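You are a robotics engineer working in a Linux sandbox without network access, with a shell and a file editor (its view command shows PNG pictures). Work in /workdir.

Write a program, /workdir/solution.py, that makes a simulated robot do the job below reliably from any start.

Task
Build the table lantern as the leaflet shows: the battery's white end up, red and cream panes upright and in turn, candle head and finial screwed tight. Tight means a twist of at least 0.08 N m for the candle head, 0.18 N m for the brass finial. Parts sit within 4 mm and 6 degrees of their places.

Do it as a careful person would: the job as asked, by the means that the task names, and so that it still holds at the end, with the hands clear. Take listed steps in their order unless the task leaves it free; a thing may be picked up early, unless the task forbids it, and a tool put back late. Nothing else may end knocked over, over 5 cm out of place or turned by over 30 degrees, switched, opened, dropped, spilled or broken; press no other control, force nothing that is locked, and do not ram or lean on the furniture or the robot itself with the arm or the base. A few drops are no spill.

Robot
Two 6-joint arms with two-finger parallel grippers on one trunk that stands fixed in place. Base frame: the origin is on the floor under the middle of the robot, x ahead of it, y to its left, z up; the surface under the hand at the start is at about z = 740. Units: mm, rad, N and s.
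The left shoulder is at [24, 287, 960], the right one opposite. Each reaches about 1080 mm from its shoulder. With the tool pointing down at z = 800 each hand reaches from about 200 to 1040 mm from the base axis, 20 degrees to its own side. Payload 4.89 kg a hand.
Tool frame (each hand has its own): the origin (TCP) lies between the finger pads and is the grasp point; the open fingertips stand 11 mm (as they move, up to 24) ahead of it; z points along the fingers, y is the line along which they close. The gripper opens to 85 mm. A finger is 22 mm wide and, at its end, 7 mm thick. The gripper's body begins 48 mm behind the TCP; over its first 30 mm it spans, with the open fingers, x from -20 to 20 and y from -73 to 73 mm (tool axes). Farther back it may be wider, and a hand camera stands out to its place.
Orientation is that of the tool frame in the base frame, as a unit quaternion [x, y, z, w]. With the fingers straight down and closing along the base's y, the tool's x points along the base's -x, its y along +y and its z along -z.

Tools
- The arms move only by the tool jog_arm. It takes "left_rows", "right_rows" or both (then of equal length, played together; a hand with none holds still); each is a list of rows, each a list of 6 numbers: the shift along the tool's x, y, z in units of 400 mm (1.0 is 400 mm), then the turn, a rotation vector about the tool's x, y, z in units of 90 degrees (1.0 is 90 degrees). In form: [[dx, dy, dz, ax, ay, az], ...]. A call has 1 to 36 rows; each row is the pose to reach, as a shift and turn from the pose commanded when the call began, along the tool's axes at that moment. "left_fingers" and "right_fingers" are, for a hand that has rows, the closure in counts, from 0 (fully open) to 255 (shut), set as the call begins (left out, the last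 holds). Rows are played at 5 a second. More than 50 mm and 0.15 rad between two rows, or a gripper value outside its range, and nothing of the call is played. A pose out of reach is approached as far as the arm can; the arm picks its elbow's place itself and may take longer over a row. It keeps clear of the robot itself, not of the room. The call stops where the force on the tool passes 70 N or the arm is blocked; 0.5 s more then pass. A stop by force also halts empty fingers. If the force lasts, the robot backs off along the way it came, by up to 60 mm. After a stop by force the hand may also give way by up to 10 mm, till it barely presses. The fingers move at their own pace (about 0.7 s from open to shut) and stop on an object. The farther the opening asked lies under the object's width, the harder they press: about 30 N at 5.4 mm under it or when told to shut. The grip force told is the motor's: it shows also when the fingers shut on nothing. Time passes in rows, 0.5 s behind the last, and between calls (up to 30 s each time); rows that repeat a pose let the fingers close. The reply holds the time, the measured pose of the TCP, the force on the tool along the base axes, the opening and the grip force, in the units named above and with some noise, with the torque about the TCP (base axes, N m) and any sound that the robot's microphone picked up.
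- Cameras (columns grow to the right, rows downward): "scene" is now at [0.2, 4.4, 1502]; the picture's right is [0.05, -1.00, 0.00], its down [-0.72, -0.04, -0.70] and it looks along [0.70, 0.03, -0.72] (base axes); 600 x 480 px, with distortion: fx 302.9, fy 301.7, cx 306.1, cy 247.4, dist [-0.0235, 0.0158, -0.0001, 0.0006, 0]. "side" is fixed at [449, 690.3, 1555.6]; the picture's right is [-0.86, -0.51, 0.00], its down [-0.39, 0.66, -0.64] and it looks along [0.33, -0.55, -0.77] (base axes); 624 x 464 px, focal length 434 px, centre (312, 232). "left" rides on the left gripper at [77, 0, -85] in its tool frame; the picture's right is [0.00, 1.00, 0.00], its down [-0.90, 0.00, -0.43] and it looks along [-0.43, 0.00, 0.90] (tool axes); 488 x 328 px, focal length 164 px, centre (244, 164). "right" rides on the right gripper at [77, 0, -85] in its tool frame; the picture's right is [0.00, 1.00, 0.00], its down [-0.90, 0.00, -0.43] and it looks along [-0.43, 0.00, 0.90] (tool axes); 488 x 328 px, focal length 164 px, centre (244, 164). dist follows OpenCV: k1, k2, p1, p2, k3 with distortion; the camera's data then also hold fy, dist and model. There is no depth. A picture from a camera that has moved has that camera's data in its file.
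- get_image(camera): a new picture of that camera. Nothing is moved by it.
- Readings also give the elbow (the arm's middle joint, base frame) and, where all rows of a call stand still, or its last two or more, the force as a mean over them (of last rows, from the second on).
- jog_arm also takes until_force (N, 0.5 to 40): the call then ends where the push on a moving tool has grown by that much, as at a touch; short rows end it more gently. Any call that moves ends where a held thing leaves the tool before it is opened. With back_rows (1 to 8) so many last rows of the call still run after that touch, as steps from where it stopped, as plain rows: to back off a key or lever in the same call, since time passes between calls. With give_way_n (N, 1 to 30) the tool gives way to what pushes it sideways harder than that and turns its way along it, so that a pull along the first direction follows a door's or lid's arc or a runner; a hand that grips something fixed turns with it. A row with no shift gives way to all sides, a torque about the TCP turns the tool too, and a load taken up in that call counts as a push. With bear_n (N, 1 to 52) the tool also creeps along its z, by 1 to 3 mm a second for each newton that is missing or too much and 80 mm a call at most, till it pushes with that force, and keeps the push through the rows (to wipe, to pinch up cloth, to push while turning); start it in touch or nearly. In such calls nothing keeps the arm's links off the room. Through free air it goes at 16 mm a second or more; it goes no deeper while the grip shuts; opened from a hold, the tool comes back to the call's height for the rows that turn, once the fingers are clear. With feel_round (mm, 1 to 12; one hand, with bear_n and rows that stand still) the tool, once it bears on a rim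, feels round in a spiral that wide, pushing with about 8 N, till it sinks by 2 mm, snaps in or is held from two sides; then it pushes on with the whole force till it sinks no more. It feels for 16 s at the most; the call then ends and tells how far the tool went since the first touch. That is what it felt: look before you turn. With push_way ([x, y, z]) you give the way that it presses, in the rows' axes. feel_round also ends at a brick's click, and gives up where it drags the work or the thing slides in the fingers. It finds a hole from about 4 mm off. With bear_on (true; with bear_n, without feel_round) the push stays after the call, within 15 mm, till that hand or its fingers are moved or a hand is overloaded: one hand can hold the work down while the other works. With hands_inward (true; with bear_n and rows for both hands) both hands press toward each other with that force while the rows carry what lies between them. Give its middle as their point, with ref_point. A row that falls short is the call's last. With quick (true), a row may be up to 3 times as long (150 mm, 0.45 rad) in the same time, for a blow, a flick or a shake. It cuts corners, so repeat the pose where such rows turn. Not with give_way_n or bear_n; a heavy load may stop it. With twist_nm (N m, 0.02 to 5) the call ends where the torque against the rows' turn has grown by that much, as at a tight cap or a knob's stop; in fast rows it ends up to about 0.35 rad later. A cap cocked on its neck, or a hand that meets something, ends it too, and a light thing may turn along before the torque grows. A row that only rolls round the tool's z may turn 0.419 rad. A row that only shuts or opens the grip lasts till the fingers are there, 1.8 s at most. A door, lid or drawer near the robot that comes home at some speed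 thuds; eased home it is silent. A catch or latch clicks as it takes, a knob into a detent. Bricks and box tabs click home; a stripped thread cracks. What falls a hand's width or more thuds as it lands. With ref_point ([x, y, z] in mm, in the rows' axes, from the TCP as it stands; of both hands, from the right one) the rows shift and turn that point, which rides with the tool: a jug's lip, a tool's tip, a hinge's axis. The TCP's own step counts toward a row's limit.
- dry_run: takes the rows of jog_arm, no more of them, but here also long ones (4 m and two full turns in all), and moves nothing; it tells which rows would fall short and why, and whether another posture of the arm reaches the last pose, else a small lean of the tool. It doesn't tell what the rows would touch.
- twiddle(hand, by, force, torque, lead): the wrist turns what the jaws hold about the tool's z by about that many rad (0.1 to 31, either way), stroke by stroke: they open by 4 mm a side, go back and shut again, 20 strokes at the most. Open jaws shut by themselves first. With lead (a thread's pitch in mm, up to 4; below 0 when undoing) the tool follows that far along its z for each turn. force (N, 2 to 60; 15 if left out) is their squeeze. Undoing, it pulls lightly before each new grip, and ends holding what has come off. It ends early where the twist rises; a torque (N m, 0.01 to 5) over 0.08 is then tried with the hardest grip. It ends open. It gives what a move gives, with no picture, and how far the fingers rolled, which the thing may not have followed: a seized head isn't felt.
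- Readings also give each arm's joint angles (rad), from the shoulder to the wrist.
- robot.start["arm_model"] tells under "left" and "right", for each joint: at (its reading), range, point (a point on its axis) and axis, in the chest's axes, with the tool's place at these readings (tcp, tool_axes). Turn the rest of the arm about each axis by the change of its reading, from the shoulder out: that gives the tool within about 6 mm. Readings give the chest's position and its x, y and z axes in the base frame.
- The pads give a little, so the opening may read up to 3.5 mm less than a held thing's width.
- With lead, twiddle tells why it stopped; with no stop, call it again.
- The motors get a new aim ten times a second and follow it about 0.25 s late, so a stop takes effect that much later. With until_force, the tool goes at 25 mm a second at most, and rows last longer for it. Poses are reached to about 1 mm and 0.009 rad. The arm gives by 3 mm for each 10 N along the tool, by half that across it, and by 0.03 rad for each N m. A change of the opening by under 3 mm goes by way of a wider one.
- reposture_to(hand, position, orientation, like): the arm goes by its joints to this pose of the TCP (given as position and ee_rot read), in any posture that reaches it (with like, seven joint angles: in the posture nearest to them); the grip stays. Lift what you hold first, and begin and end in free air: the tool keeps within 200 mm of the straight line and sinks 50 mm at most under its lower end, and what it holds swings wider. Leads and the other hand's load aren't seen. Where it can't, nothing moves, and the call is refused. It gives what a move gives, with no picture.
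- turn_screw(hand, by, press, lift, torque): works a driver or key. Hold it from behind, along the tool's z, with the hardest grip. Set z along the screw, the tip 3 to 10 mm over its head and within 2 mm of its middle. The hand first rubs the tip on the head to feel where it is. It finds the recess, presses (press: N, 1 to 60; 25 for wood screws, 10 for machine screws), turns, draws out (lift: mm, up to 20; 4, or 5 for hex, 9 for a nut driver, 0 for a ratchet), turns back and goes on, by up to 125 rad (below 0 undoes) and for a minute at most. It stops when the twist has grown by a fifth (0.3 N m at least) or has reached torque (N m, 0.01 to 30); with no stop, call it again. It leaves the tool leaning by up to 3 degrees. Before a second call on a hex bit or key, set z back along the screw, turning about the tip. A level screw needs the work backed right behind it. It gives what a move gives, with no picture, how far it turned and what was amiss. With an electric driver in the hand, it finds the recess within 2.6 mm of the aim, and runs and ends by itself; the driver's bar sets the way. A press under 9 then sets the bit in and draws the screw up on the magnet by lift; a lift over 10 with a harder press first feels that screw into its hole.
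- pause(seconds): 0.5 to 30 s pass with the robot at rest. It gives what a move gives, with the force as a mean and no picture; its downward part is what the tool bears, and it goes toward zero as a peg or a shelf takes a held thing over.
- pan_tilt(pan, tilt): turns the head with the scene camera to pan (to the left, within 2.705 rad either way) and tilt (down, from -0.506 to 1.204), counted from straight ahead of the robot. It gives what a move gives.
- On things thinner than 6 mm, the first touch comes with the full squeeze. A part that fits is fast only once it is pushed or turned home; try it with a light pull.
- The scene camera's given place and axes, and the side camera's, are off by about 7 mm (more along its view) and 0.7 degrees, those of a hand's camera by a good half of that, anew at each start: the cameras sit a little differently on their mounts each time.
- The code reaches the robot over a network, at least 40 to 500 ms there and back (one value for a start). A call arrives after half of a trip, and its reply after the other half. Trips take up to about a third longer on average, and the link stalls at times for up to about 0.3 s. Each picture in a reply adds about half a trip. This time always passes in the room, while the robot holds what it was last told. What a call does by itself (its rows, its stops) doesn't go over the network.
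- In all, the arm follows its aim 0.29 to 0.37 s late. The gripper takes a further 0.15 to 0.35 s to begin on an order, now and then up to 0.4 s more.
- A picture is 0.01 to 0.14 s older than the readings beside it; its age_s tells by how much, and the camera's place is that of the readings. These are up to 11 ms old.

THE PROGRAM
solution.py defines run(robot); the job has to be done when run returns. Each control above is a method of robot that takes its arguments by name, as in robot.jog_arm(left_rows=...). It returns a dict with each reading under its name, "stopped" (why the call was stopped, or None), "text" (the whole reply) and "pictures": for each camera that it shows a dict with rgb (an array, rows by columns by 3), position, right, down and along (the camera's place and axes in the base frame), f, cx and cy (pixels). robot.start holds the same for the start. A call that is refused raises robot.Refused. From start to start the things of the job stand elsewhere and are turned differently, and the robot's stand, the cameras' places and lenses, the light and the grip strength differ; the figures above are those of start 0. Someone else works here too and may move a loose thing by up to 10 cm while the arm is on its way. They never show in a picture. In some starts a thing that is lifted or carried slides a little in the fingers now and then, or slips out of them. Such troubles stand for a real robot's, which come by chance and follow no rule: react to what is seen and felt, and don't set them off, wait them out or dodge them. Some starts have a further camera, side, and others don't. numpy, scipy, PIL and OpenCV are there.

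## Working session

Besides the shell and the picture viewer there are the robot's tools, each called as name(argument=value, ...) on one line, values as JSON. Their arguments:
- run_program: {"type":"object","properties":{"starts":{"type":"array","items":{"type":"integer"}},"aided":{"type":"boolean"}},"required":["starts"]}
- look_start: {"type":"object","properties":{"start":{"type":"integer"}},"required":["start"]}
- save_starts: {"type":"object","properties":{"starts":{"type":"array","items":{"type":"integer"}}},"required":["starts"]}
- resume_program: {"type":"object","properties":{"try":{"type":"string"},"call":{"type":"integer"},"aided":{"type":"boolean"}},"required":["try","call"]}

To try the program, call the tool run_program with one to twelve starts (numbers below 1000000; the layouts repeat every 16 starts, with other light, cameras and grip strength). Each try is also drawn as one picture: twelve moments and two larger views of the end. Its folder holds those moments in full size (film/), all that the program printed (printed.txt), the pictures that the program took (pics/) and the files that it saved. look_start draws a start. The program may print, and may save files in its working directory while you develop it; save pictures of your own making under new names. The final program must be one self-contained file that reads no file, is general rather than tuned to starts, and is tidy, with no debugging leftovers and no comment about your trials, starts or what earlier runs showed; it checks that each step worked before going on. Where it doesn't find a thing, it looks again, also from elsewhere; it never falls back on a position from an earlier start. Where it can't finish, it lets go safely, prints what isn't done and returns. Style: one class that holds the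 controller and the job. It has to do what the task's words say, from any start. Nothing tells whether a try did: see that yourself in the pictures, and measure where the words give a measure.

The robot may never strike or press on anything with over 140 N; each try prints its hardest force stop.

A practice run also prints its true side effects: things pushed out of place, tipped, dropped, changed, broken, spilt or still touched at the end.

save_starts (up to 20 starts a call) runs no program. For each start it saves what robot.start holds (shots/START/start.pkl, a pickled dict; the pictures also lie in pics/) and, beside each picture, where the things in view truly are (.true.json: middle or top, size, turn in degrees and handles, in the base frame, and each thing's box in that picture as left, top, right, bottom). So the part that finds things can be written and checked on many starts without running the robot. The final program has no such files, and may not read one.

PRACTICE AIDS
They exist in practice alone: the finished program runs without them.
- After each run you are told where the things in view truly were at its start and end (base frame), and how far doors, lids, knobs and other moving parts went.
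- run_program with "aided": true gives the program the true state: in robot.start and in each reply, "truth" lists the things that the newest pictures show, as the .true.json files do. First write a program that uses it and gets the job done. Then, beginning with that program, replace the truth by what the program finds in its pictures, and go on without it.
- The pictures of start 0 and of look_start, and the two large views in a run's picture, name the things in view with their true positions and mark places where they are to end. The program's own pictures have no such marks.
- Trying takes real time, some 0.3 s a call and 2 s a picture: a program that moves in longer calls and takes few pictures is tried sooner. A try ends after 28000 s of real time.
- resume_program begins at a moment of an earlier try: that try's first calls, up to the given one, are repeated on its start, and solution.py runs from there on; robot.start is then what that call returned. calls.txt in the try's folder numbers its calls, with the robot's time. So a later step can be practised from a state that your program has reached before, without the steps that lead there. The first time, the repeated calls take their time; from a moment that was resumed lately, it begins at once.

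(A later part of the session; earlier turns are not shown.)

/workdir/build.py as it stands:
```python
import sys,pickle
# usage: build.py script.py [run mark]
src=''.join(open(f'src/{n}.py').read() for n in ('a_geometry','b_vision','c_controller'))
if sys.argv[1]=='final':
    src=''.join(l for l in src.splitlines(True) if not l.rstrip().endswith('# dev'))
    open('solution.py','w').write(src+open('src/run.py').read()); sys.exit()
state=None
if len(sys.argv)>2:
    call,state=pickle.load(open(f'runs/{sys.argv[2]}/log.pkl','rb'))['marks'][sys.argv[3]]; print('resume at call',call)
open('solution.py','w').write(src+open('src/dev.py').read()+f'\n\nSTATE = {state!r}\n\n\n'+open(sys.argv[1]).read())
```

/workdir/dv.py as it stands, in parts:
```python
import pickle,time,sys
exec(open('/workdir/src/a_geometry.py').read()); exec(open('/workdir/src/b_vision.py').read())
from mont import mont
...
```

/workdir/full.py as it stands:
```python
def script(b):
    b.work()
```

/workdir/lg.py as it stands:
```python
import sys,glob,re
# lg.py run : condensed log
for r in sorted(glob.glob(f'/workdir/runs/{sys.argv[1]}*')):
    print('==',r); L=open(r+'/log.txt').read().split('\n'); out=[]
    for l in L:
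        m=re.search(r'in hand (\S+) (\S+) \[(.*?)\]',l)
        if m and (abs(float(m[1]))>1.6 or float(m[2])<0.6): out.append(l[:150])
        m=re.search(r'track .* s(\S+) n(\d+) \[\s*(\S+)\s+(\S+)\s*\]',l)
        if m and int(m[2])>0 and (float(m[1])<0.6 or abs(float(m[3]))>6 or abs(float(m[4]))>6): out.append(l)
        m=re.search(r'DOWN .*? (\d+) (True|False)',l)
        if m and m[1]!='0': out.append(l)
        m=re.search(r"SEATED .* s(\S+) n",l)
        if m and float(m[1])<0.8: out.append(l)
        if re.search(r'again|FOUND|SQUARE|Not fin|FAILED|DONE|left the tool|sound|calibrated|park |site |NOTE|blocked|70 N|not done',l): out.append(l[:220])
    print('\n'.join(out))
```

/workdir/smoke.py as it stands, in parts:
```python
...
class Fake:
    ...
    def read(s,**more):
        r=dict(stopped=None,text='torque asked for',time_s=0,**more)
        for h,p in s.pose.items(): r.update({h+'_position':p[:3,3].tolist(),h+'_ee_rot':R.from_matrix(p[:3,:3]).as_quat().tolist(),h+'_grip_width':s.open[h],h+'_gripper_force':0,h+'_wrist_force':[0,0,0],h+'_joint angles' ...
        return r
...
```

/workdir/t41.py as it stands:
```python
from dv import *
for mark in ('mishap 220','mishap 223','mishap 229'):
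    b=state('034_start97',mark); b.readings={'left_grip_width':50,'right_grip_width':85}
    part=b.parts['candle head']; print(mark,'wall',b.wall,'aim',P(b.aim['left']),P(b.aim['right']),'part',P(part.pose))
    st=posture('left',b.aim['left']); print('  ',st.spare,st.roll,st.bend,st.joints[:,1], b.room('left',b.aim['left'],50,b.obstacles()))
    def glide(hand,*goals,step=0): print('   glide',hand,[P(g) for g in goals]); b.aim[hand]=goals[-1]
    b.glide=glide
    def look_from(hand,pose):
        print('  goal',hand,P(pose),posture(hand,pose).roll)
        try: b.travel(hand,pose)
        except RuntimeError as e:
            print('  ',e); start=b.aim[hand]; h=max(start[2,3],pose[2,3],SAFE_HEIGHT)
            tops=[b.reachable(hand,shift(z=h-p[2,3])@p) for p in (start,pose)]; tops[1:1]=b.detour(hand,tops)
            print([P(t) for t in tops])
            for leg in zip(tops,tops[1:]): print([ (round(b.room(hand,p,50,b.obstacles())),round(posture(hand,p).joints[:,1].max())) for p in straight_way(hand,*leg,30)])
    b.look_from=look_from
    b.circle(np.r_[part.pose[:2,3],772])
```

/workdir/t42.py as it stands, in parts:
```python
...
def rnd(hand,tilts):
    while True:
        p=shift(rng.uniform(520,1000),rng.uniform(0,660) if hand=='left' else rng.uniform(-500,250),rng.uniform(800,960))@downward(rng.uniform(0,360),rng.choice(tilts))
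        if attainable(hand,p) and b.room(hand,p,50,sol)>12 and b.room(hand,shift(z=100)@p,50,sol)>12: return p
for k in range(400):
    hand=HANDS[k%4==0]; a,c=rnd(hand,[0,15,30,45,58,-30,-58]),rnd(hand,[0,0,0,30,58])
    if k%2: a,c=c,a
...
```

```bash
cd /workdir; export OMP_NUM_THREADS=1 OPENBLAS_NUM_THREADS=1; python3 t41.py 2>&1 | cut -c1-300 | head -8; sed -i 's/rng.uniform(0,660) if/rng.uniform(400,660) if/; s/\[0,15,30,45,58,-30,-58\]/[30,45,58,60,-45,-58]/; s/range(400)/range(500)/' t42.py; python3 t42.py | tail -12; mkdir -p /tmp/old; sed 's#/workdir/src/#/workdir/src_v8/#g' dv.py > /tmp/old/dv.py; cp t42.py /tmp/old/; (cd /tmp/old; PYTHONPATH=/workdir python3 t42.py | tail -1)
```

```text
mishap 220 wall 712.0 aim (532.6,485.2,840.6 y137.4 l120.0) (430.0,-540.0,1120.0 y-0.0 l180.0) part (539.3,479.1,0.0 y-0.0 l0.0)
   537.9102707269155 77.5551675471375 -59.37255111766897 [627.81 548.76 628.1 ] 18.896617673294486
  goal left (540.4,514.1,940.0 y-91.9 l180.0) -118.82628159866748
   glide left ['(532.6,485.2,940.0 y137.4 l120.0)', '(532.6,485.2,940.0 y137.4 l180.0)', '(540.4,514.1,940.0 y-91.9 l180.0)', '(540.4,514.1,940.0 y-91.9 l180.0)', '(540.4,514.1,940.0 y-91.9 l180.0)']
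  goal left (507.1,465.3,940.0 y23.1 l180.0) -3.7967554411092945e-15
   glide left ['(540.4,514.1,940.0 y-91.9 l180.0)', '(507.1,465.3,940.0 y23.1 l180.0)', '(507.1,465.3,940.0 y23.1 l180.0)']
  goal left (565.4,455.7,940.0 y138.1 l180.0) 118.75624026564927
   glide left ['(507.1,465.3,940.0 y23.1 l180.0)', '(565.4,455.7,940.0 y138.1 l180.0)', '(565.4,455.7,940.0 y138.1 l180.0)']
no way 0 strain 0 [  0   0   0 437   0  63] 132.07680773735046Traceback (most recent call last):
  File "/tmp/old/t42.py", line 2, in <module>
    from dv import *
  File "/tmp/old/dv.py", line 2, in <module>
    exec(open('/workdir/src_v8/a_geometry.py').read()); exec(open('/workdir/src_v8/b_vision.py').read())
    ~~~~^^^^^^^^^^^^^^^^^^^^^^^^^^^^^^^^^^^^^^^^^^^^^^
  File "<string>", line 11, in <module>
ModuleNotFoundError: No module named 'cv2'
```

```bash
cd /workdir; python3 build.py final; awk 'length>110{print FILENAME": "FNR": "length}' solution.py; python3 build.py full.py; python3 -c "import ast;ast.parse(open('solution.py').read())"; rm -rf src_v9; cp -r src src_v9
```

```text
(no output)
```

run_program(starts=[99,100,101,102,103,104,105,106,107,108,109,110])

```text
start 99: the program ran to its end; ended at 1592 s after 664 calls; force stops 0; side effects: none; picture: runs/035_start99/film.png
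truly, at the start (base frame, mm): lantern base middle [776.0, 104.0, 772.0], turned 90.0 degrees; lantern post middle [791.0, 394.0, 817.0], turned 178.0 degrees; red lantern pane middle [774.0, -61.0, 808.0], turned 1.0 degrees; lantern post middle [788.0, 324.0, 817.0], turned 178.0 degrees; cream lantern pane middle [776.0, -166.0, 808.0], turned 1.0 degrees; lantern post middle [785.0, 254.0, 817.0], turned 178.0 degrees; red lantern pane middle [774.0, -96.0, 808.0], turned 1.0 degrees; lantern post middle [845.0, 392.0, 817.0], turned 178.0 degrees; cream lantern pane middle [776.0, -201.0, 808.0], turned 1.0 degrees; lantern post middle [842.0, 322.0, 817.0], turned 178.0 degrees; red lantern pane middle [775.0, -131.0, 808.0], turned 1.0 degrees; lantern post middle [839.0, 252.0, 817.0], turned 178.0 degrees; cream lantern pane middle [777.0, -236.0, 808.0], turned 1.0 degrees; blue battery middle [845.0, 522.0, 764.0], turned 139.0 degrees; frosted chimney middle [607.0, 1.0, 790.0], turned 162.0 degrees; lantern crown middle [644.0, 329.0, 779.0], turned -98.0 degrees
truly, at the end (base frame, mm): lantern base middle [673.0, 51.0, 772.0], turned 94.0 degrees; lantern post middle [668.0, 121.0, 821.0], turned 95.0 degrees; red lantern pane middle [736.0, 56.0, 828.0], turned -86.0 degrees; lantern post middle [732.0, 90.0, 821.0], turned 34.0 degrees; cream lantern pane middle [701.0, 107.0, 828.0], turned -25.0 degrees; lantern post middle [737.0, 20.0, 821.0], turned -26.0 degrees; red lantern pane middle [639.0, 102.0, 828.0], turned 35.0 degrees; lantern post middle [678.0, -19.0, 821.0], turned -86.0 degrees; cream lantern pane middle [612.0, 47.0, 829.0], turned 94.0 degrees; lantern post middle [615.0, 12.0, 821.0], turned -146.0 degrees; red lantern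 pane middle [646.0, -5.0, 828.0], turned -26.0 degrees; lantern post middle [611.0, 82.0, 821.0], turned 154.0 degrees; cream lantern pane middle [708.0, 0.0, 828.0], turned 34.0 degrees; blue battery middle [673.0, 51.0, 797.0], turned 94.0 degrees; frosted chimney middle [673.0, 50.0, 816.0], turned 165.0 degrees; lantern crown middle [675.0, 52.0, 921.0], turned -147.0 degrees
The lantern is built.
DONE 664 cpu 65

start 100: the program ran to its end; ended at 1474 s after 614 calls; force stops 0; side effects: none; picture: runs/035_start100/film.png
truly, at the start (base frame, mm): lantern base middle [807.0, 262.0, 772.0], turned -90.0 degrees; lantern post middle [798.0, 574.0, 817.0], turned -175.0 degrees; red lantern pane middle [869.0, 67.0, 808.0], turned -5.0 degrees; lantern post middle [805.0, 505.0, 817.0], turned -175.0 degrees; cream lantern pane middle [859.0, -37.0, 808.0], turned -5.0 degrees; lantern post middle [811.0, 435.0, 817.0], turned -175.0 degrees; red lantern pane middle [866.0, 33.0, 808.0], turned -5.0 degrees; lantern post middle [852.0, 580.0, 817.0], turned -175.0 degrees; cream lantern pane middle [856.0, -72.0, 808.0], turned -5.0 degrees; lantern post middle [858.0, 510.0, 817.0], turned -175.0 degrees; red lantern pane middle [862.0, -2.0, 808.0], turned -5.0 degrees; lantern post middle [865.0, 440.0, 817.0], turned -175.0 degrees; cream lantern pane middle [852.0, -107.0, 808.0], turned -5.0 degrees; blue battery middle [913.0, 692.0, 764.0], turned 148.0 degrees; frosted chimney middle [591.0, 204.0, 790.0], turned 166.0 degrees; lantern crown middle [651.0, 502.0, 779.0], turned -96.0 degrees
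truly, at the end (base frame, mm): lantern base middle [653.0, 76.0, 772.0], turned -88.0 degrees; lantern post middle [650.0, 146.0, 821.0], turned 91.0 degrees; red lantern pane middle [715.0, 77.0, 828.0], turned -89.0 degrees; lantern post middle [712.0, 113.0, 821.0], turned 31.0 degrees; cream lantern pane middle [682.0, 130.0, 828.0], turned -29.0 degrees; lantern post middle [714.0, 43.0, 821.0], turned -28.0 degrees; red lantern pane middle [620.0, 128.0, 828.0], turned 31.0 degrees; lantern post middle [655.0, 6.0, 821.0], turned -89.0 degrees; cream lantern pane middle [590.0, 74.0, 828.0], turned 91.0 degrees; lantern post middle [593.0, 39.0, 821.0], turned -149.0 degrees; red lantern pane middle [623.0, 21.0, 828.0], turned -29.0 degrees; lantern post middle [591.0, 109.0, 821.0], turned 152.0 degrees; cream lantern pane middle [685.0, 23.0, 828.0], turned 31.0 degrees; blue battery middle [652.0, 76.0, 797.0], turned 106.0 degrees; frosted chimney middle [652.0, 76.0, 816.0], turned 153.0 degrees; lantern crown middle [653.0, 76.0, 921.0], turned -148.0 degrees
The lantern is built.
DONE 614 cpu 67

start 101: the program ran to its end; ended at 1654 s after 625 calls; force stops 0; side effects: none; picture: runs/035_start101/film.png
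truly, at the start (base frame, mm): lantern base middle [782.0, 278.0, 772.0], turned -91.0 degrees; lantern post middle [847.0, 612.0, 817.0], turned -176.0 degrees; red lantern pane middle [855.0, 52.0, 808.0], turned 3.0 degrees; lantern post middle [852.0, 542.0, 817.0], turned -176.0 degrees; cream lantern pane middle [860.0, -53.0, 808.0], turned 3.0 degrees; lantern post middle [856.0, 473.0, 817.0], turned -176.0 degrees; red lantern pane middle [857.0, 17.0, 808.0], turned 3.0 degrees; lantern post middle [901.0, 616.0, 817.0], turned -176.0 degrees; cream lantern pane middle [862.0, -88.0, 808.0], turned 3.0 degrees; lantern post middle [906.0, 546.0, 817.0], turned -176.0 degrees; red lantern pane middle [859.0, -18.0, 808.0], turned 3.0 degrees; lantern post middle [910.0, 476.0, 817.0], turned -176.0 degrees; cream lantern pane middle [864.0, -123.0, 808.0], turned 3.0 degrees; blue battery middle [577.0, 452.0, 764.0], turned 58.0 degrees; frosted chimney middle [586.0, 341.0, 790.0], turned 43.0 degrees; lantern crown middle [701.0, 504.0, 779.0], turned -86.0 degrees
truly, at the end (base frame, mm): lantern base middle [646.0, 111.0, 772.0], turned -94.0 degrees; lantern post middle [651.0, 180.0, 821.0], turned 86.0 degrees; red lantern pane middle [707.0, 106.0, 829.0], turned -95.0 degrees; lantern post middle [709.0, 141.0, 821.0], turned 25.0 degrees; cream lantern pane middle [681.0, 162.0, 828.0], turned -34.0 degrees; lantern post middle [704.0, 72.0, 821.0], turned -35.0 degrees; red lantern pane middle [619.0, 166.0, 828.0], turned 26.0 degrees; lantern post middle [641.0, 41.0, 821.0], turned -94.0 degrees; cream lantern pane middle [584.0, 115.0, 829.0], turned 86.0 degrees; lantern post middle [583.0, 80.0, 821.0], turned -155.0 degrees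; red lantern pane middle [611.0, 59.0, 828.0], turned -34.0 degrees; lantern post middle [588.0, 150.0, 821.0], turned 145.0 degrees; cream lantern pane middle [673.0, 55.0, 829.0], turned 26.0 degrees; blue battery middle [646.0, 110.0, 797.0], turned 10.0 degrees; frosted chimney middle [647.0, 111.0, 816.0], turned 24.0 degrees; lantern crown middle [646.0, 111.0, 921.0], turned -97.0 degrees
The lantern is built.
DONE 625 cpu 69

start 102: the program ran to its end; ended at 1653 s after 676 calls; force stops 0; side effects: none; picture: runs/035_start102/film.png
truly, at the start (base frame, mm): lantern base middle [829.0, 259.0, 772.0], turned -102.0 degrees; lantern post middle [818.0, 562.0, 817.0], turned 175.0 degrees; red lantern pane middle [828.0, 103.0, 808.0], turned 21.0 degrees; lantern post middle [813.0, 493.0, 817.0], turned 175.0 degrees; cream lantern pane middle [866.0, 5.0, 808.0], turned 21.0 degrees; lantern post middle [807.0, 423.0, 817.0], turned 175.0 degrees; red lantern pane middle [841.0, 71.0, 808.0], turned 21.0 degrees; lantern post middle [872.0, 558.0, 817.0], turned 175.0 degrees; cream lantern pane middle [878.0, -27.0, 808.0], turned 21.0 degrees; lantern post middle [867.0, 488.0, 817.0], turned 175.0 degrees; red lantern pane middle [853.0, 38.0, 808.0], turned 21.0 degrees; lantern post middle [861.0, 419.0, 817.0], turned 175.0 degrees; cream lantern pane middle [891.0, -60.0, 808.0], turned 21.0 degrees; blue battery middle [865.0, 646.0, 764.0], turned 111.0 degrees; frosted chimney middle [653.0, 135.0, 790.0], turned -112.0 degrees; lantern crown middle [627.0, 489.0, 779.0], turned -89.0 degrees
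truly, at the end (base frame, mm): lantern base middle [677.0, 125.0, 772.0], turned -148.0 degrees; lantern post middle [674.0, 195.0, 821.0], turned 92.0 degrees; red lantern pane middle [739.0, 127.0, 828.0], turned -88.0 degrees; lantern post middle [736.0, 162.0, 821.0], turned 32.0 degrees; cream lantern pane middle [706.0, 180.0, 829.0], turned -28.0 degrees; lantern post middle [738.0, 92.0, 821.0], turned -28.0 degrees; red lantern pane middle [644.0, 178.0, 829.0], turned 31.0 degrees; lantern post middle [679.0, 55.0, 821.0], turned -89.0 degrees; cream lantern pane middle [614.0, 124.0, 828.0], turned 91.0 degrees; lantern post middle [617.0, 88.0, 821.0], turned -149.0 degrees; red lantern pane middle [647.0, 70.0, 828.0], turned -29.0 degrees; lantern post middle [615.0, 158.0, 821.0], turned 151.0 degrees; cream lantern pane middle [708.0, 72.0, 828.0], turned 32.0 degrees; blue battery middle [676.0, 126.0, 797.0], turned 142.0 degrees; frosted chimney middle [676.0, 126.0, 816.0], turned -111.0 degrees; lantern crown middle [678.0, 125.0, 921.0], turned -150.0 degrees
the post slipped out of the fingers; looking again
The lantern is built.
DONE 676 cpu 90

start 103: the program ran to its end; ended at 1641 s after 660 calls; force stops 0; side effects: none; picture: runs/035_start103/film.png
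truly, at the start (base frame, mm): lantern base middle [803.0, 101.0, 772.0], turned -90.0 degrees; lantern post middle [797.0, 391.0, 817.0], turned -171.0 degrees; red lantern pane middle [845.0, -106.0, 808.0], turned -2.0 degrees; lantern post middle [809.0, 322.0, 817.0], turned -171.0 degrees; cream lantern pane middle [841.0, -211.0, 808.0], turned -2.0 degrees; lantern post middle [820.0, 253.0, 817.0], turned -171.0 degrees; red lantern pane middle [844.0, -141.0, 808.0], turned -2.0 degrees; lantern post middle [851.0, 400.0, 817.0], turned -171.0 degrees; cream lantern pane middle [840.0, -246.0, 808.0], turned -2.0 degrees; lantern post middle [862.0, 331.0, 817.0], turned -171.0 degrees; red lantern pane middle [843.0, -176.0, 808.0], turned -2.0 degrees; lantern post middle [874.0, 262.0, 817.0], turned -171.0 degrees; cream lantern pane middle [839.0, -281.0, 808.0], turned -2.0 degrees; blue battery middle [762.0, 592.0, 764.0], turned -9.0 degrees; frosted chimney middle [642.0, 105.0, 790.0], turned -32.0 degrees; lantern crown middle [633.0, 340.0, 779.0], turned -90.0 degrees
truly, at the end (base frame, mm): lantern base middle [691.0, 30.0, 772.0], turned -89.0 degrees; lantern post middle [690.0, 100.0, 821.0], turned 90.0 degrees; red lantern pane middle [753.0, 30.0, 828.0], turned 91.0 degrees; lantern post middle [751.0, 65.0, 821.0], turned 30.0 degrees; cream lantern pane middle [721.0, 84.0, 828.0], turned -30.0 degrees; lantern post middle [752.0, -5.0, 821.0], turned -30.0 degrees; red lantern pane middle [659.0, 83.0, 828.0], turned 30.0 degrees; lantern post middle [691.0, -41.0, 821.0], turned -90.0 degrees; cream lantern pane middle [628.0, 29.0, 828.0], turned 91.0 degrees; lantern post middle [631.0, -6.0, 821.0], turned -149.0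 degrees; red lantern pane middle [660.0, -25.0, 828.0], turned -30.0 degrees; lantern post middle [629.0, 64.0, 821.0], turned 150.0 degrees; cream lantern pane middle [722.0, -24.0, 828.0], turned 30.0 degrees; blue battery middle [690.0, 30.0, 797.0], turned -70.0 degrees; frosted chimney middle [690.0, 29.0, 816.0], turned -31.0 degrees; lantern crown middle [691.0, 30.0, 921.0], turned -148.0 degrees
The lantern is built.
DONE 660 cpu 75

start 104: the program ran to its end; ended at 2819 s after 1081 calls; force stops 0; side effects: none; picture: runs/035_start104/film.png
truly, at the start (base frame, mm): lantern base middle [754.0, 200.0, 772.0], turned -91.0 degrees; lantern post middle [827.0, 516.0, 817.0], turned -174.0 degrees; red lantern pane middle [788.0, 45.0, 808.0], turned 2.0 degrees; lantern post middle [834.0, 447.0, 817.0], turned -174.0 degrees; cream lantern pane middle [792.0, -60.0, 808.0], turned 2.0 degrees; lantern post middle [841.0, 377.0, 817.0], turned -174.0 degrees; red lantern pane middle [789.0, 10.0, 808.0], turned 2.0 degrees; lantern post middle [881.0, 522.0, 817.0], turned -174.0 degrees; cream lantern pane middle [793.0, -95.0, 808.0], turned 2.0 degrees; lantern post middle [888.0, 452.0, 817.0], turned -174.0 degrees; red lantern pane middle [790.0, -25.0, 808.0], turned 2.0 degrees; lantern post middle [895.0, 382.0, 817.0], turned -174.0 degrees; cream lantern pane middle [794.0, -130.0, 808.0], turned 2.0 degrees; blue battery middle [1021.0, 487.0, 764.0], turned 55.0 degrees; frosted chimney middle [637.0, 50.0, 790.0], turned -101.0 degrees; lantern crown middle [695.0, 436.0, 779.0], turned -89.0 degrees
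truly, at the end (base frame, mm): lantern base middle [651.0, 115.0, 772.0], turned -83.0 degrees; lantern post middle [587.0, 142.0, 821.0], turned 156.0 degrees; red lantern pane middle [676.0, 172.0, 828.0], turned -24.0 degrees; lantern post middle [643.0, 184.0, 821.0], turned 97.0 degrees; cream lantern pane middle [614.0, 165.0, 828.0], turned 36.0 degrees; lantern post middle [708.0, 157.0, 821.0], turned 36.0 degrees; red lantern pane middle [590.0, 108.0, 828.0], turned 96.0 degrees; lantern post middle [716.0, 87.0, 821.0], turned -24.0 degrees; cream lantern pane middle [627.0, 58.0, 829.0], turned -23.0 degrees; lantern post middle [659.0, 45.0, 821.0], turned -83.0 degrees; red lantern pane middle [689.0, 65.0, 828.0], turned 37.0 degrees; lantern post middle [595.0, 72.0, 821.0], turned -143.0 degrees; cream lantern pane middle [713.0, 122.0, 828.0], turned 96.0 degrees; blue battery middle [651.0, 115.0, 797.0], turned 76.0 degrees; frosted chimney middle [652.0, 115.0, 816.0], turned -94.0 degrees; lantern crown middle [651.0, 115.0, 921.0], turned -145.0 degrees
the pane slipped out of the fingers; looking again
no hand can take the pane to its place; looking again
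no hand can take the pane to its place; looking again
the fingers met something at the pane; looking again
the fingers met something at the pane; looking again
The lantern is built.
DONE 1081 cpu 289

start 105: the program ran to its end; ended at 1585 s after 642 calls; force stops 0; side effects: none; picture: runs/035_start105/film.png
truly, at the start (base frame, mm): lantern base middle [810.0, 191.0, 772.0], turned -62.0 degrees; lantern post middle [846.0, 522.0, 817.0], turned 173.0 degrees; red lantern pane middle [868.0, 6.0, 808.0], turned 2.0 degrees; lantern post middle [838.0, 452.0, 817.0], turned 173.0 degrees; cream lantern pane middle [871.0, -99.0, 808.0], turned 2.0 degrees; lantern post middle [830.0, 383.0, 817.0], turned 173.0 degrees; red lantern pane middle [869.0, -29.0, 808.0], turned 2.0 degrees; lantern post middle [900.0, 516.0, 817.0], turned 173.0 degrees; cream lantern pane middle [872.0, -134.0, 808.0], turned 2.0 degrees; lantern post middle [892.0, 446.0, 817.0], turned 173.0 degrees; red lantern pane middle [870.0, -64.0, 808.0], turned 2.0 degrees; lantern post middle [884.0, 377.0, 817.0], turned 173.0 degrees; cream lantern pane middle [873.0, -169.0, 808.0], turned 2.0 degrees; blue battery middle [758.0, 464.0, 764.0], turned 142.0 degrees; frosted chimney middle [596.0, 217.0, 790.0], turned 108.0 degrees; lantern crown middle [639.0, 454.0, 779.0], turned 84.0 degrees
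truly, at the end (base frame, mm): lantern base middle [655.0, -34.0, 772.0], turned -89.0 degrees; lantern post middle [653.0, 36.0, 821.0], turned 90.0 degrees; red lantern pane middle [717.0, -33.0, 828.0], turned -90.0 degrees; lantern post middle [715.0, 2.0, 821.0], turned 30.0 degrees; cream lantern pane middle [684.0, 20.0, 828.0], turned -30.0 degrees; lantern post middle [716.0, -68.0, 821.0], turned -29.0 degrees; red lantern pane middle [623.0, 19.0, 828.0], turned 31.0 degrees; lantern post middle [656.0, -105.0, 821.0], turned -90.0 degrees; cream lantern pane middle [593.0, -35.0, 828.0], turned 90.0 degrees; lantern post middle [595.0, -71.0, 821.0], turned -150.0 degrees; red lantern pane middle [624.0, -89.0, 828.0], turned -30.0 degrees; lantern post middle [594.0, -1.0, 821.0], turned 152.0 degrees; cream lantern pane middle [686.0, -88.0, 828.0], turned 31.0 degrees; blue battery middle [655.0, -34.0, 797.0], turned 85.0 degrees; frosted chimney middle [654.0, -34.0, 816.0], turned 79.0 degrees; lantern crown middle [655.0, -35.0, 921.0], turned 32.0 degrees
the crown has moved; looking again
The lantern is built.
DONE 642 cpu 68

start 106: the program ran to its end; ended at 1339 s after 591 calls; force stops 0; side effects: none; picture: runs/035_start106/film.png
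truly, at the start (base frame, mm): lantern base middle [766.0, 60.0, 772.0], turned 172.0 degrees; lantern post middle [744.0, 357.0, 817.0], turned -171.0 degrees; red lantern pane middle [802.0, -96.0, 808.0], turned 2.0 degrees; lantern post middle [755.0, 288.0, 817.0], turned -171.0 degrees; cream lantern pane middle [805.0, -201.0, 808.0], turned 2.0 degrees; lantern post middle [765.0, 218.0, 817.0], turned -171.0 degrees; red lantern pane middle [803.0, -131.0, 808.0], turned 2.0 degrees; lantern post middle [797.0, 365.0, 817.0], turned -171.0 degrees; cream lantern pane middle [806.0, -236.0, 808.0], turned 2.0 degrees; lantern post middle [808.0, 296.0, 817.0], turned -171.0 degrees; red lantern pane middle [804.0, -166.0, 808.0], turned 2.0 degrees; lantern post middle [819.0, 227.0, 817.0], turned -171.0 degrees; cream lantern pane middle [807.0, -271.0, 808.0], turned 2.0 degrees; blue battery middle [780.0, 495.0, 764.0], turned 7.0 degrees; frosted chimney middle [557.0, -65.0, 790.0], turned -109.0 degrees; lantern crown middle [593.0, 301.0, 779.0], turned -11.0 degrees
truly, at the end (base frame, mm): lantern base middle [690.0, 30.0, 772.0], turned 155.0 degrees; lantern post middle [684.0, 100.0, 821.0], turned 94.0 degrees; red lantern pane middle [752.0, 35.0, 829.0], turned 95.0 degrees; lantern post middle [748.0, 70.0, 821.0], turned 34.0 degrees; cream lantern pane middle [717.0, 86.0, 828.0], turned -26.0 degrees; lantern post middle [754.0, 0.0, 821.0], turned -26.0 degrees; red lantern pane middle [655.0, 81.0, 828.0], turned 35.0 degrees; lantern post middle [696.0, -40.0, 821.0], turned -86.0 degrees; cream lantern pane middle [628.0, 24.0, 828.0], turned 95.0 degrees; lantern post middle [633.0, -10.0, 821.0], turned -146.0 degrees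; red lantern pane middle [664.0, -26.0, 829.0], turned -26.0 degrees; lantern post middle [627.0, 60.0, 821.0], turned 153.0 degrees; cream lantern pane middle [726.0, -21.0, 828.0], turned 35.0 degrees; blue battery middle [690.0, 30.0, 797.0], turned -33.0 degrees; frosted chimney middle [690.0, 29.0, 816.0], turned -103.0 degrees; lantern crown middle [690.0, 30.0, 921.0], turned -27.0 degrees
The lantern is built.
DONE 591 cpu 61

start 107: the program ran to its end; ended at 1718 s after 663 calls; force stops 0; side effects: none; picture: runs/035_start107/film.png
truly, at the start (base frame, mm): lantern base middle [871.0, 55.0, 772.0], turned -168.0 degrees; lantern post middle [891.0, 420.0, 817.0], turned 166.0 degrees; red lantern pane middle [931.0, -141.0, 808.0], turned -3.0 degrees; lantern post middle [873.0, 352.0, 817.0], turned 166.0 degrees; cream lantern pane middle [926.0, -246.0, 808.0], turned -3.0 degrees; lantern post middle [856.0, 284.0, 817.0], turned 166.0 degrees; red lantern pane middle [929.0, -176.0, 808.0], turned -3.0 degrees; lantern post middle [943.0, 406.0, 817.0], turned 166.0 degrees; cream lantern pane middle [924.0, -281.0, 808.0], turned -3.0 degrees; lantern post middle [926.0, 338.0, 817.0], turned 166.0 degrees; red lantern pane middle [927.0, -211.0, 808.0], turned -3.0 degrees; lantern post middle [908.0, 271.0, 817.0], turned 166.0 degrees; cream lantern pane middle [922.0, -316.0, 808.0], turned -3.0 degrees; blue battery middle [731.0, 525.0, 764.0], turned 29.0 degrees; frosted chimney middle [694.0, -100.0, 790.0], turned 36.0 degrees; lantern crown middle [724.0, 297.0, 779.0], turned -89.0 degrees
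truly, at the end (base frame, mm): lantern base middle [695.0, 40.0, 772.0], turned -152.0 degrees; lantern post middle [635.0, 78.0, 821.0], turned 147.0 degrees; red lantern pane middle [728.0, 92.0, 829.0], turned -34.0 degrees; lantern post middle [697.0, 110.0, 821.0], turned 88.0 degrees; cream lantern pane middle [666.0, 95.0, 828.0], turned 27.0 degrees; lantern post middle [756.0, 72.0, 821.0], turned 29.0 degrees; red lantern pane middle [632.0, 42.0, 828.0], turned 87.0 degrees; lantern post middle [754.0, 2.0, 821.0], turned -32.0 degrees; cream lantern pane middle [661.0, -13.0, 828.0], turned -33.0 degrees; lantern post middle [692.0, -30.0, 821.0], turned -93.0 degrees; red lantern pane middle [724.0, -16.0, 828.0], turned 28.0 degrees; lantern post middle [632.0, 7.0, 821.0], turned -152.0 degrees; cream lantern pane middle [757.0, 37.0, 828.0], turned 89.0 degrees; blue battery middle [695.0, 40.0, 797.0], turned 12.0 degrees; frosted chimney middle [694.0, 39.0, 816.0], turned 49.0 degrees; lantern crown middle [694.0, 39.0, 921.0], turned -92.0 degrees
The lantern is built.
DONE 663 cpu 71

start 108: the program ran to its end; ended at 1681 s after 682 calls; force stops 0; side effects: none; picture: runs/035_start108/film.png
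truly, at the start (base frame, mm): lantern base middle [774.0, 234.0, 772.0], turned 3.0 degrees; lantern post middle [769.0, 618.0, 817.0], turned -179.0 degrees; red lantern pane middle [779.0, 32.0, 808.0], turned 17.0 degrees; lantern post middle [769.0, 548.0, 817.0], turned -179.0 degrees; cream lantern pane middle [809.0, -68.0, 808.0], turned 17.0 degrees; lantern post middle [770.0, 478.0, 817.0], turned -179.0 degrees; red lantern pane middle [789.0, -1.0, 808.0], turned 17.0 degrees; lantern post middle [823.0, 619.0, 817.0], turned -179.0 degrees; cream lantern pane middle [820.0, -102.0, 808.0], turned 17.0 degrees; lantern post middle [823.0, 549.0, 817.0], turned -179.0 degrees; red lantern pane middle [799.0, -35.0, 808.0], turned 17.0 degrees; lantern post middle [824.0, 479.0, 817.0], turned -179.0 degrees; cream lantern pane middle [830.0, -135.0, 808.0], turned 17.0 degrees; blue battery middle [832.0, 378.0, 764.0], turned -76.0 degrees; frosted chimney middle [621.0, 163.0, 790.0], turned -70.0 degrees; lantern crown middle [598.0, 465.0, 779.0], turned -88.0 degrees
truly, at the end (base frame, mm): lantern base middle [580.0, -14.0, 772.0], turned -36.0 degrees; lantern post middle [587.0, 55.0, 821.0], turned 84.0 degrees; red lantern pane middle [641.0, -21.0, 828.0], turned 84.0 degrees; lantern post middle [643.0, 14.0, 821.0], turned 24.0 degrees; cream lantern pane middle [616.0, 36.0, 829.0], turned -37.0 degrees; lantern post middle [637.0, -56.0, 821.0], turned -36.0 degrees; red lantern pane middle [554.0, 42.0, 828.0], turned 23.0 degrees; lantern post middle [573.0, -84.0, 821.0], turned -97.0 degrees; cream lantern pane middle [518.0, -7.0, 828.0], turned 84.0 degrees; lantern post middle [516.0, -43.0, 821.0], turned -156.0 degrees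; red lantern pane middle [543.0, -65.0, 828.0], turned -37.0 degrees; lantern post middle [523.0, 27.0, 821.0], turned 143.0 degrees; cream lantern pane middle [605.0, -72.0, 828.0], turned 24.0 degrees; blue battery middle [580.0, -14.0, 797.0], turned -141.0 degrees; frosted chimney middle [579.0, -14.0, 816.0], turned -76.0 degrees; lantern crown middle [579.0, -15.0, 921.0], turned -156.0 degrees
the post slipped out of the fingers; looking again
The lantern is built.
DONE 682 cpu 86

start 109: the program ran to its end; ended at 1562 s after 656 calls; force stops 0; side effects: none; picture: runs/035_start109/film.png
truly, at the start (base frame, mm): lantern base middle [790.0, 136.0, 772.0], turned 158.0 degrees; lantern post middle [834.0, 437.0, 817.0], turned -178.0 degrees; red lantern pane middle [888.0, -42.0, 808.0], turned -16.0 degrees; lantern post middle [837.0, 367.0, 817.0], turned -178.0 degrees; cream lantern pane middle [859.0, -143.0, 808.0], turned -16.0 degrees; lantern post middle [840.0, 297.0, 817.0], turned -178.0 degrees; red lantern pane middle [878.0, -76.0, 808.0], turned -16.0 degrees; lantern post middle [888.0, 440.0, 817.0], turned -178.0 degrees; cream lantern pane middle [850.0, -177.0, 808.0], turned -16.0 degrees; lantern post middle [891.0, 370.0, 817.0], turned -178.0 degrees; red lantern pane middle [869.0, -110.0, 808.0], turned -16.0 degrees; lantern post middle [894.0, 300.0, 817.0], turned -178.0 degrees; cream lantern pane middle [840.0, -211.0, 808.0], turned -16.0 degrees; blue battery middle [968.0, 458.0, 764.0], turned -47.0 degrees; frosted chimney middle [626.0, 87.0, 790.0], turned 2.0 degrees; lantern crown middle [677.0, 403.0, 779.0], turned -79.0 degrees
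truly, at the end (base frame, mm): lantern base middle [694.0, 21.0, 772.0], turned 155.0 degrees; lantern post middle [688.0, 90.0, 821.0], turned 94.0 degrees; red lantern pane middle [756.0, 26.0, 828.0], turned 95.0 degrees; lantern post middle [752.0, 60.0, 821.0], turned 34.0 degrees; cream lantern pane middle [721.0, 77.0, 828.0], turned -25.0 degrees; lantern post middle [757.0, -9.0, 821.0], turned -25.0 degrees; red lantern pane middle [659.0, 72.0, 828.0], turned 35.0 degrees; lantern post middle [699.0, -50.0, 821.0], turned -86.0 degrees; cream lantern pane middle [631.0, 16.0, 828.0], turned 94.0 degrees; lantern post middle [636.0, -19.0, 821.0], turned -146.0 degrees; red lantern pane middle [667.0, -36.0, 828.0], turned -26.0 degrees; lantern post middle [630.0, 51.0, 821.0], turned 154.0 degrees; cream lantern pane middle [729.0, -32.0, 828.0], turned 35.0 degrees; blue battery middle [694.0, 21.0, 797.0], turned -42.0 degrees; frosted chimney middle [694.0, 20.0, 816.0], turned -24.0 degrees; lantern crown middle [694.0, 20.0, 921.0], turned -87.0 degrees
the post slipped out of the fingers; looking again
The lantern is built.
DONE 656 cpu 98

start 110: the program ran to its end; ended at 1583 s after 639 calls; force stops 0; side effects: none; picture: runs/035_start110/film.png
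truly, at the start (base frame, mm): lantern base middle [840.0, 105.0, 772.0], turned 176.0 degrees; lantern post middle [887.0, 417.0, 817.0], turned -177.0 degrees; red lantern pane middle [936.0, -96.0, 808.0], turned -12.0 degrees; lantern post middle [890.0, 348.0, 817.0], turned -177.0 degrees; cream lantern pane middle [915.0, -198.0, 808.0], turned -12.0 degrees; lantern post middle [894.0, 278.0, 817.0], turned -177.0 degrees; red lantern pane middle [929.0, -130.0, 808.0], turned -12.0 degrees; lantern post middle [941.0, 420.0, 817.0], turned -177.0 degrees; cream lantern pane middle [907.0, -232.0, 808.0], turned -12.0 degrees; lantern post middle [944.0, 350.0, 817.0], turned -177.0 degrees; red lantern pane middle [922.0, -164.0, 808.0], turned -12.0 degrees; lantern post middle [948.0, 280.0, 817.0], turned -177.0 degrees; cream lantern pane middle [900.0, -267.0, 808.0], turned -12.0 degrees; blue battery middle [677.0, 555.0, 764.0], turned 98.0 degrees; frosted chimney middle [632.0, 155.0, 790.0], turned -96.0 degrees; lantern crown middle [728.0, 363.0, 779.0], turned 179.0 degrees
truly, at the end (base frame, mm): lantern base middle [699.0, 29.0, 772.0], turned 147.0 degrees; lantern post middle [702.0, 99.0, 821.0], turned 87.0 degrees; red lantern pane middle [761.0, 26.0, 829.0], turned 88.0 degrees; lantern post middle [761.0, 61.0, 821.0], turned 27.0 degrees; cream lantern pane middle [733.0, 81.0, 828.0], turned -32.0 degrees; lantern post middle [757.0, -9.0, 821.0], turned -33.0 degrees; red lantern pane middle [670.0, 84.0, 828.0], turned 28.0 degrees; lantern post middle [696.0, -41.0, 821.0], turned -93.0 degrees; cream lantern pane middle [637.0, 32.0, 828.0], turned 87.0 degrees; lantern post middle [637.0, -3.0, 821.0], turned -153.0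 degrees; red lantern pane middle [665.0, -23.0, 828.0], turned -32.0 degrees; lantern post middle [640.0, 67.0, 821.0], turned 147.0 degrees; cream lantern pane middle [727.0, -26.0, 829.0], turned 28.0 degrees; blue battery middle [698.0, 29.0, 797.0], turned 34.0 degrees; frosted chimney middle [698.0, 29.0, 816.0], turned -99.0 degrees; lantern crown middle [699.0, 29.0, 921.0], turned 144.0 degrees
The lantern is built.
DONE 639 cpu 64
```

```bash
cd /workdir && ls && ls runs | tail -20 && python3 lg.py 035_start108 | head -80
```

```text
build.py
c1.py
cal0.py
cal1.py
crop.py
dv.py
ev.py
full.py
lens0.pkl
lg.py
lib0.py
lib1.py
log.txt
m1.py
m2.py
m3.py
m4.py
mont.py
mount0_left.npy
mount0_right.npy
pics
rs.sh
runs
s1.py
s10.py
s11.py
s2.py
s3.py
s4.py
s5.py
s5a.py
s6.py
s7.py
s8.py
s9.py
shots
show.py
smoke.py
solution.py
src
src_v1
src_v2
src_v3
src_v4
src_v5
src_v6
src_v7
src_v8
src_v9
start0
sv.py
sx.py
t1.py
t10.py
t11.py
t12.py
t13.py
t14.py
t15.py
t16.py
t17.py
t18.py
t19.py
t2.py
t20.py
t21.py
t22.py
t23.py
t24.py
t25.py
t26.py
t27.py
t28.py
t29.py
t3.py
t30.py
t31.py
t32.py
t33.py
t34.py
t35.py
t36.py
t37.py
t38.py
t39.py
t4.py
t40.py
t41.py
t42.py
t5.py
t6.py
t7.py
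t8.py
t9.py
truth.py
v
vis0.py
033_start91
033_start92
034_start93
034_start94
034_start95
034_start96
034_start97
034_start98
035_start100
035_start101
035_start102
035_start103
035_start104
035_start105
035_start106
035_start107
035_start108
035_start109
035_start110
035_start99
== /workdir/runs/035_start108
[36] calibrated left 10 [ 0.03  0.66  2.58  6.29  0.92 -2.39  0.09] [0.86 0.92]
[46]   track base (770.8,235.7,740.0 y3.8 l0.0) s0.50 n177 [-7.58 -0.42]
[49] calibrated right 4 [-3.05  0.07 -6.35  4.21 -1.29  1.34  0.05] [0.86 0.89]
[60] site [630.  20. 740.] 97.151124920282 696.3476143421474 720.0694410957876
[60] park roof [ 640. -210.  740.] 192.4423732363399
[115]   track base (580.2,-15.9,740.0 y-21.5 l0.0) s0.91 n150 [-48.77 -37.03]
[129] calibrated right 7 [-3.33 -0.05 -6.56  3.58  0.18  1.31  0.21] [0.86 0.91]
[225]     < jog_arm heard: thud | stopped in row 20 (left hand): the held thing left the tool; the commanded pose is now the measured one
the post slipped out of the fingers; looking again
[242] FOUND post (705.8,256.5,749.9 y45.5 l90.0) [655.92 205.85 749.9 ] 1.25 False
[268] FOUND post (676.5,212.1,740.0 y-21.8 l0.0) [676.51 212.06 811.1 ] 0.94 False
[379]   in hand 2.25 0.89 [0.89] pinch [-0.01 -0.04  1.72] foot [-0.01 -0.19  1.72] [ 0.07 -0.   -0.15]
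[468]   in hand -2.25 0.53 [0.93] pinch [ 0.07 -0.14 -3.67] foot [ 0.09  0.24 -3.67] [-0.21  0.01 -0.72]
[500]   in hand -1.5 0.52 [1.] pinch [-0.04 -0.   -1.28] foot [-0.08  0.03 -1.28] [-0.02 -0.02  0.09]
[551]   in hand -0.0 0.36 [1.] pinch [ 0.01 -0.35 -1.25] foot [-0.04 -0.58 -1.25] [ 0.12 -0.03 -0.09]
[678] SQUARE (579.9,-14.5,740.0 y-36.1 l0.0) s0.89 n125 (579.5,-14.8,900.0 y-36.5 l0.0) s0.92 n294 (-0.1,-0.4,0.0 y-0.4 l0.0)
DONE 682 cpu 86
```

```bash
cd /workdir && wc -l src/*.py && cat build.py && ls runs/035_start104
```

```text
   460 src/a_geometry.py
   420 src/b_vision.py
  1219 src/c_controller.py
    93 src/dev.py
     4 src/run.py
  2196 total
import sys,pickle
# usage: build.py script.py [run mark]
src=''.join(open(f'src/{n}.py').read() for n in ('a_geometry','b_vision','c_controller'))
if sys.argv[1]=='final':
    src=''.join(l for l in src.splitlines(True) if not l.rstrip().endswith('# dev'))
    open('solution.py','w').write(src+open('src/run.py').read()); sys.exit()
state=None
if len(sys.argv)>2:
    call,state=pickle.load(open(f'runs/{sys.argv[2]}/log.pkl','rb'))['marks'][sys.argv[3]]; print('resume at call',call)
open('solution.py','w').write(src+open('src/dev.py').read()+f'\n\nSTATE = {state!r}\n\n\n'+open(sys.argv[1]).read())
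calls.txt
film
film.png
log.pkl
log.txt
pics
printed.txt
solution.py
```

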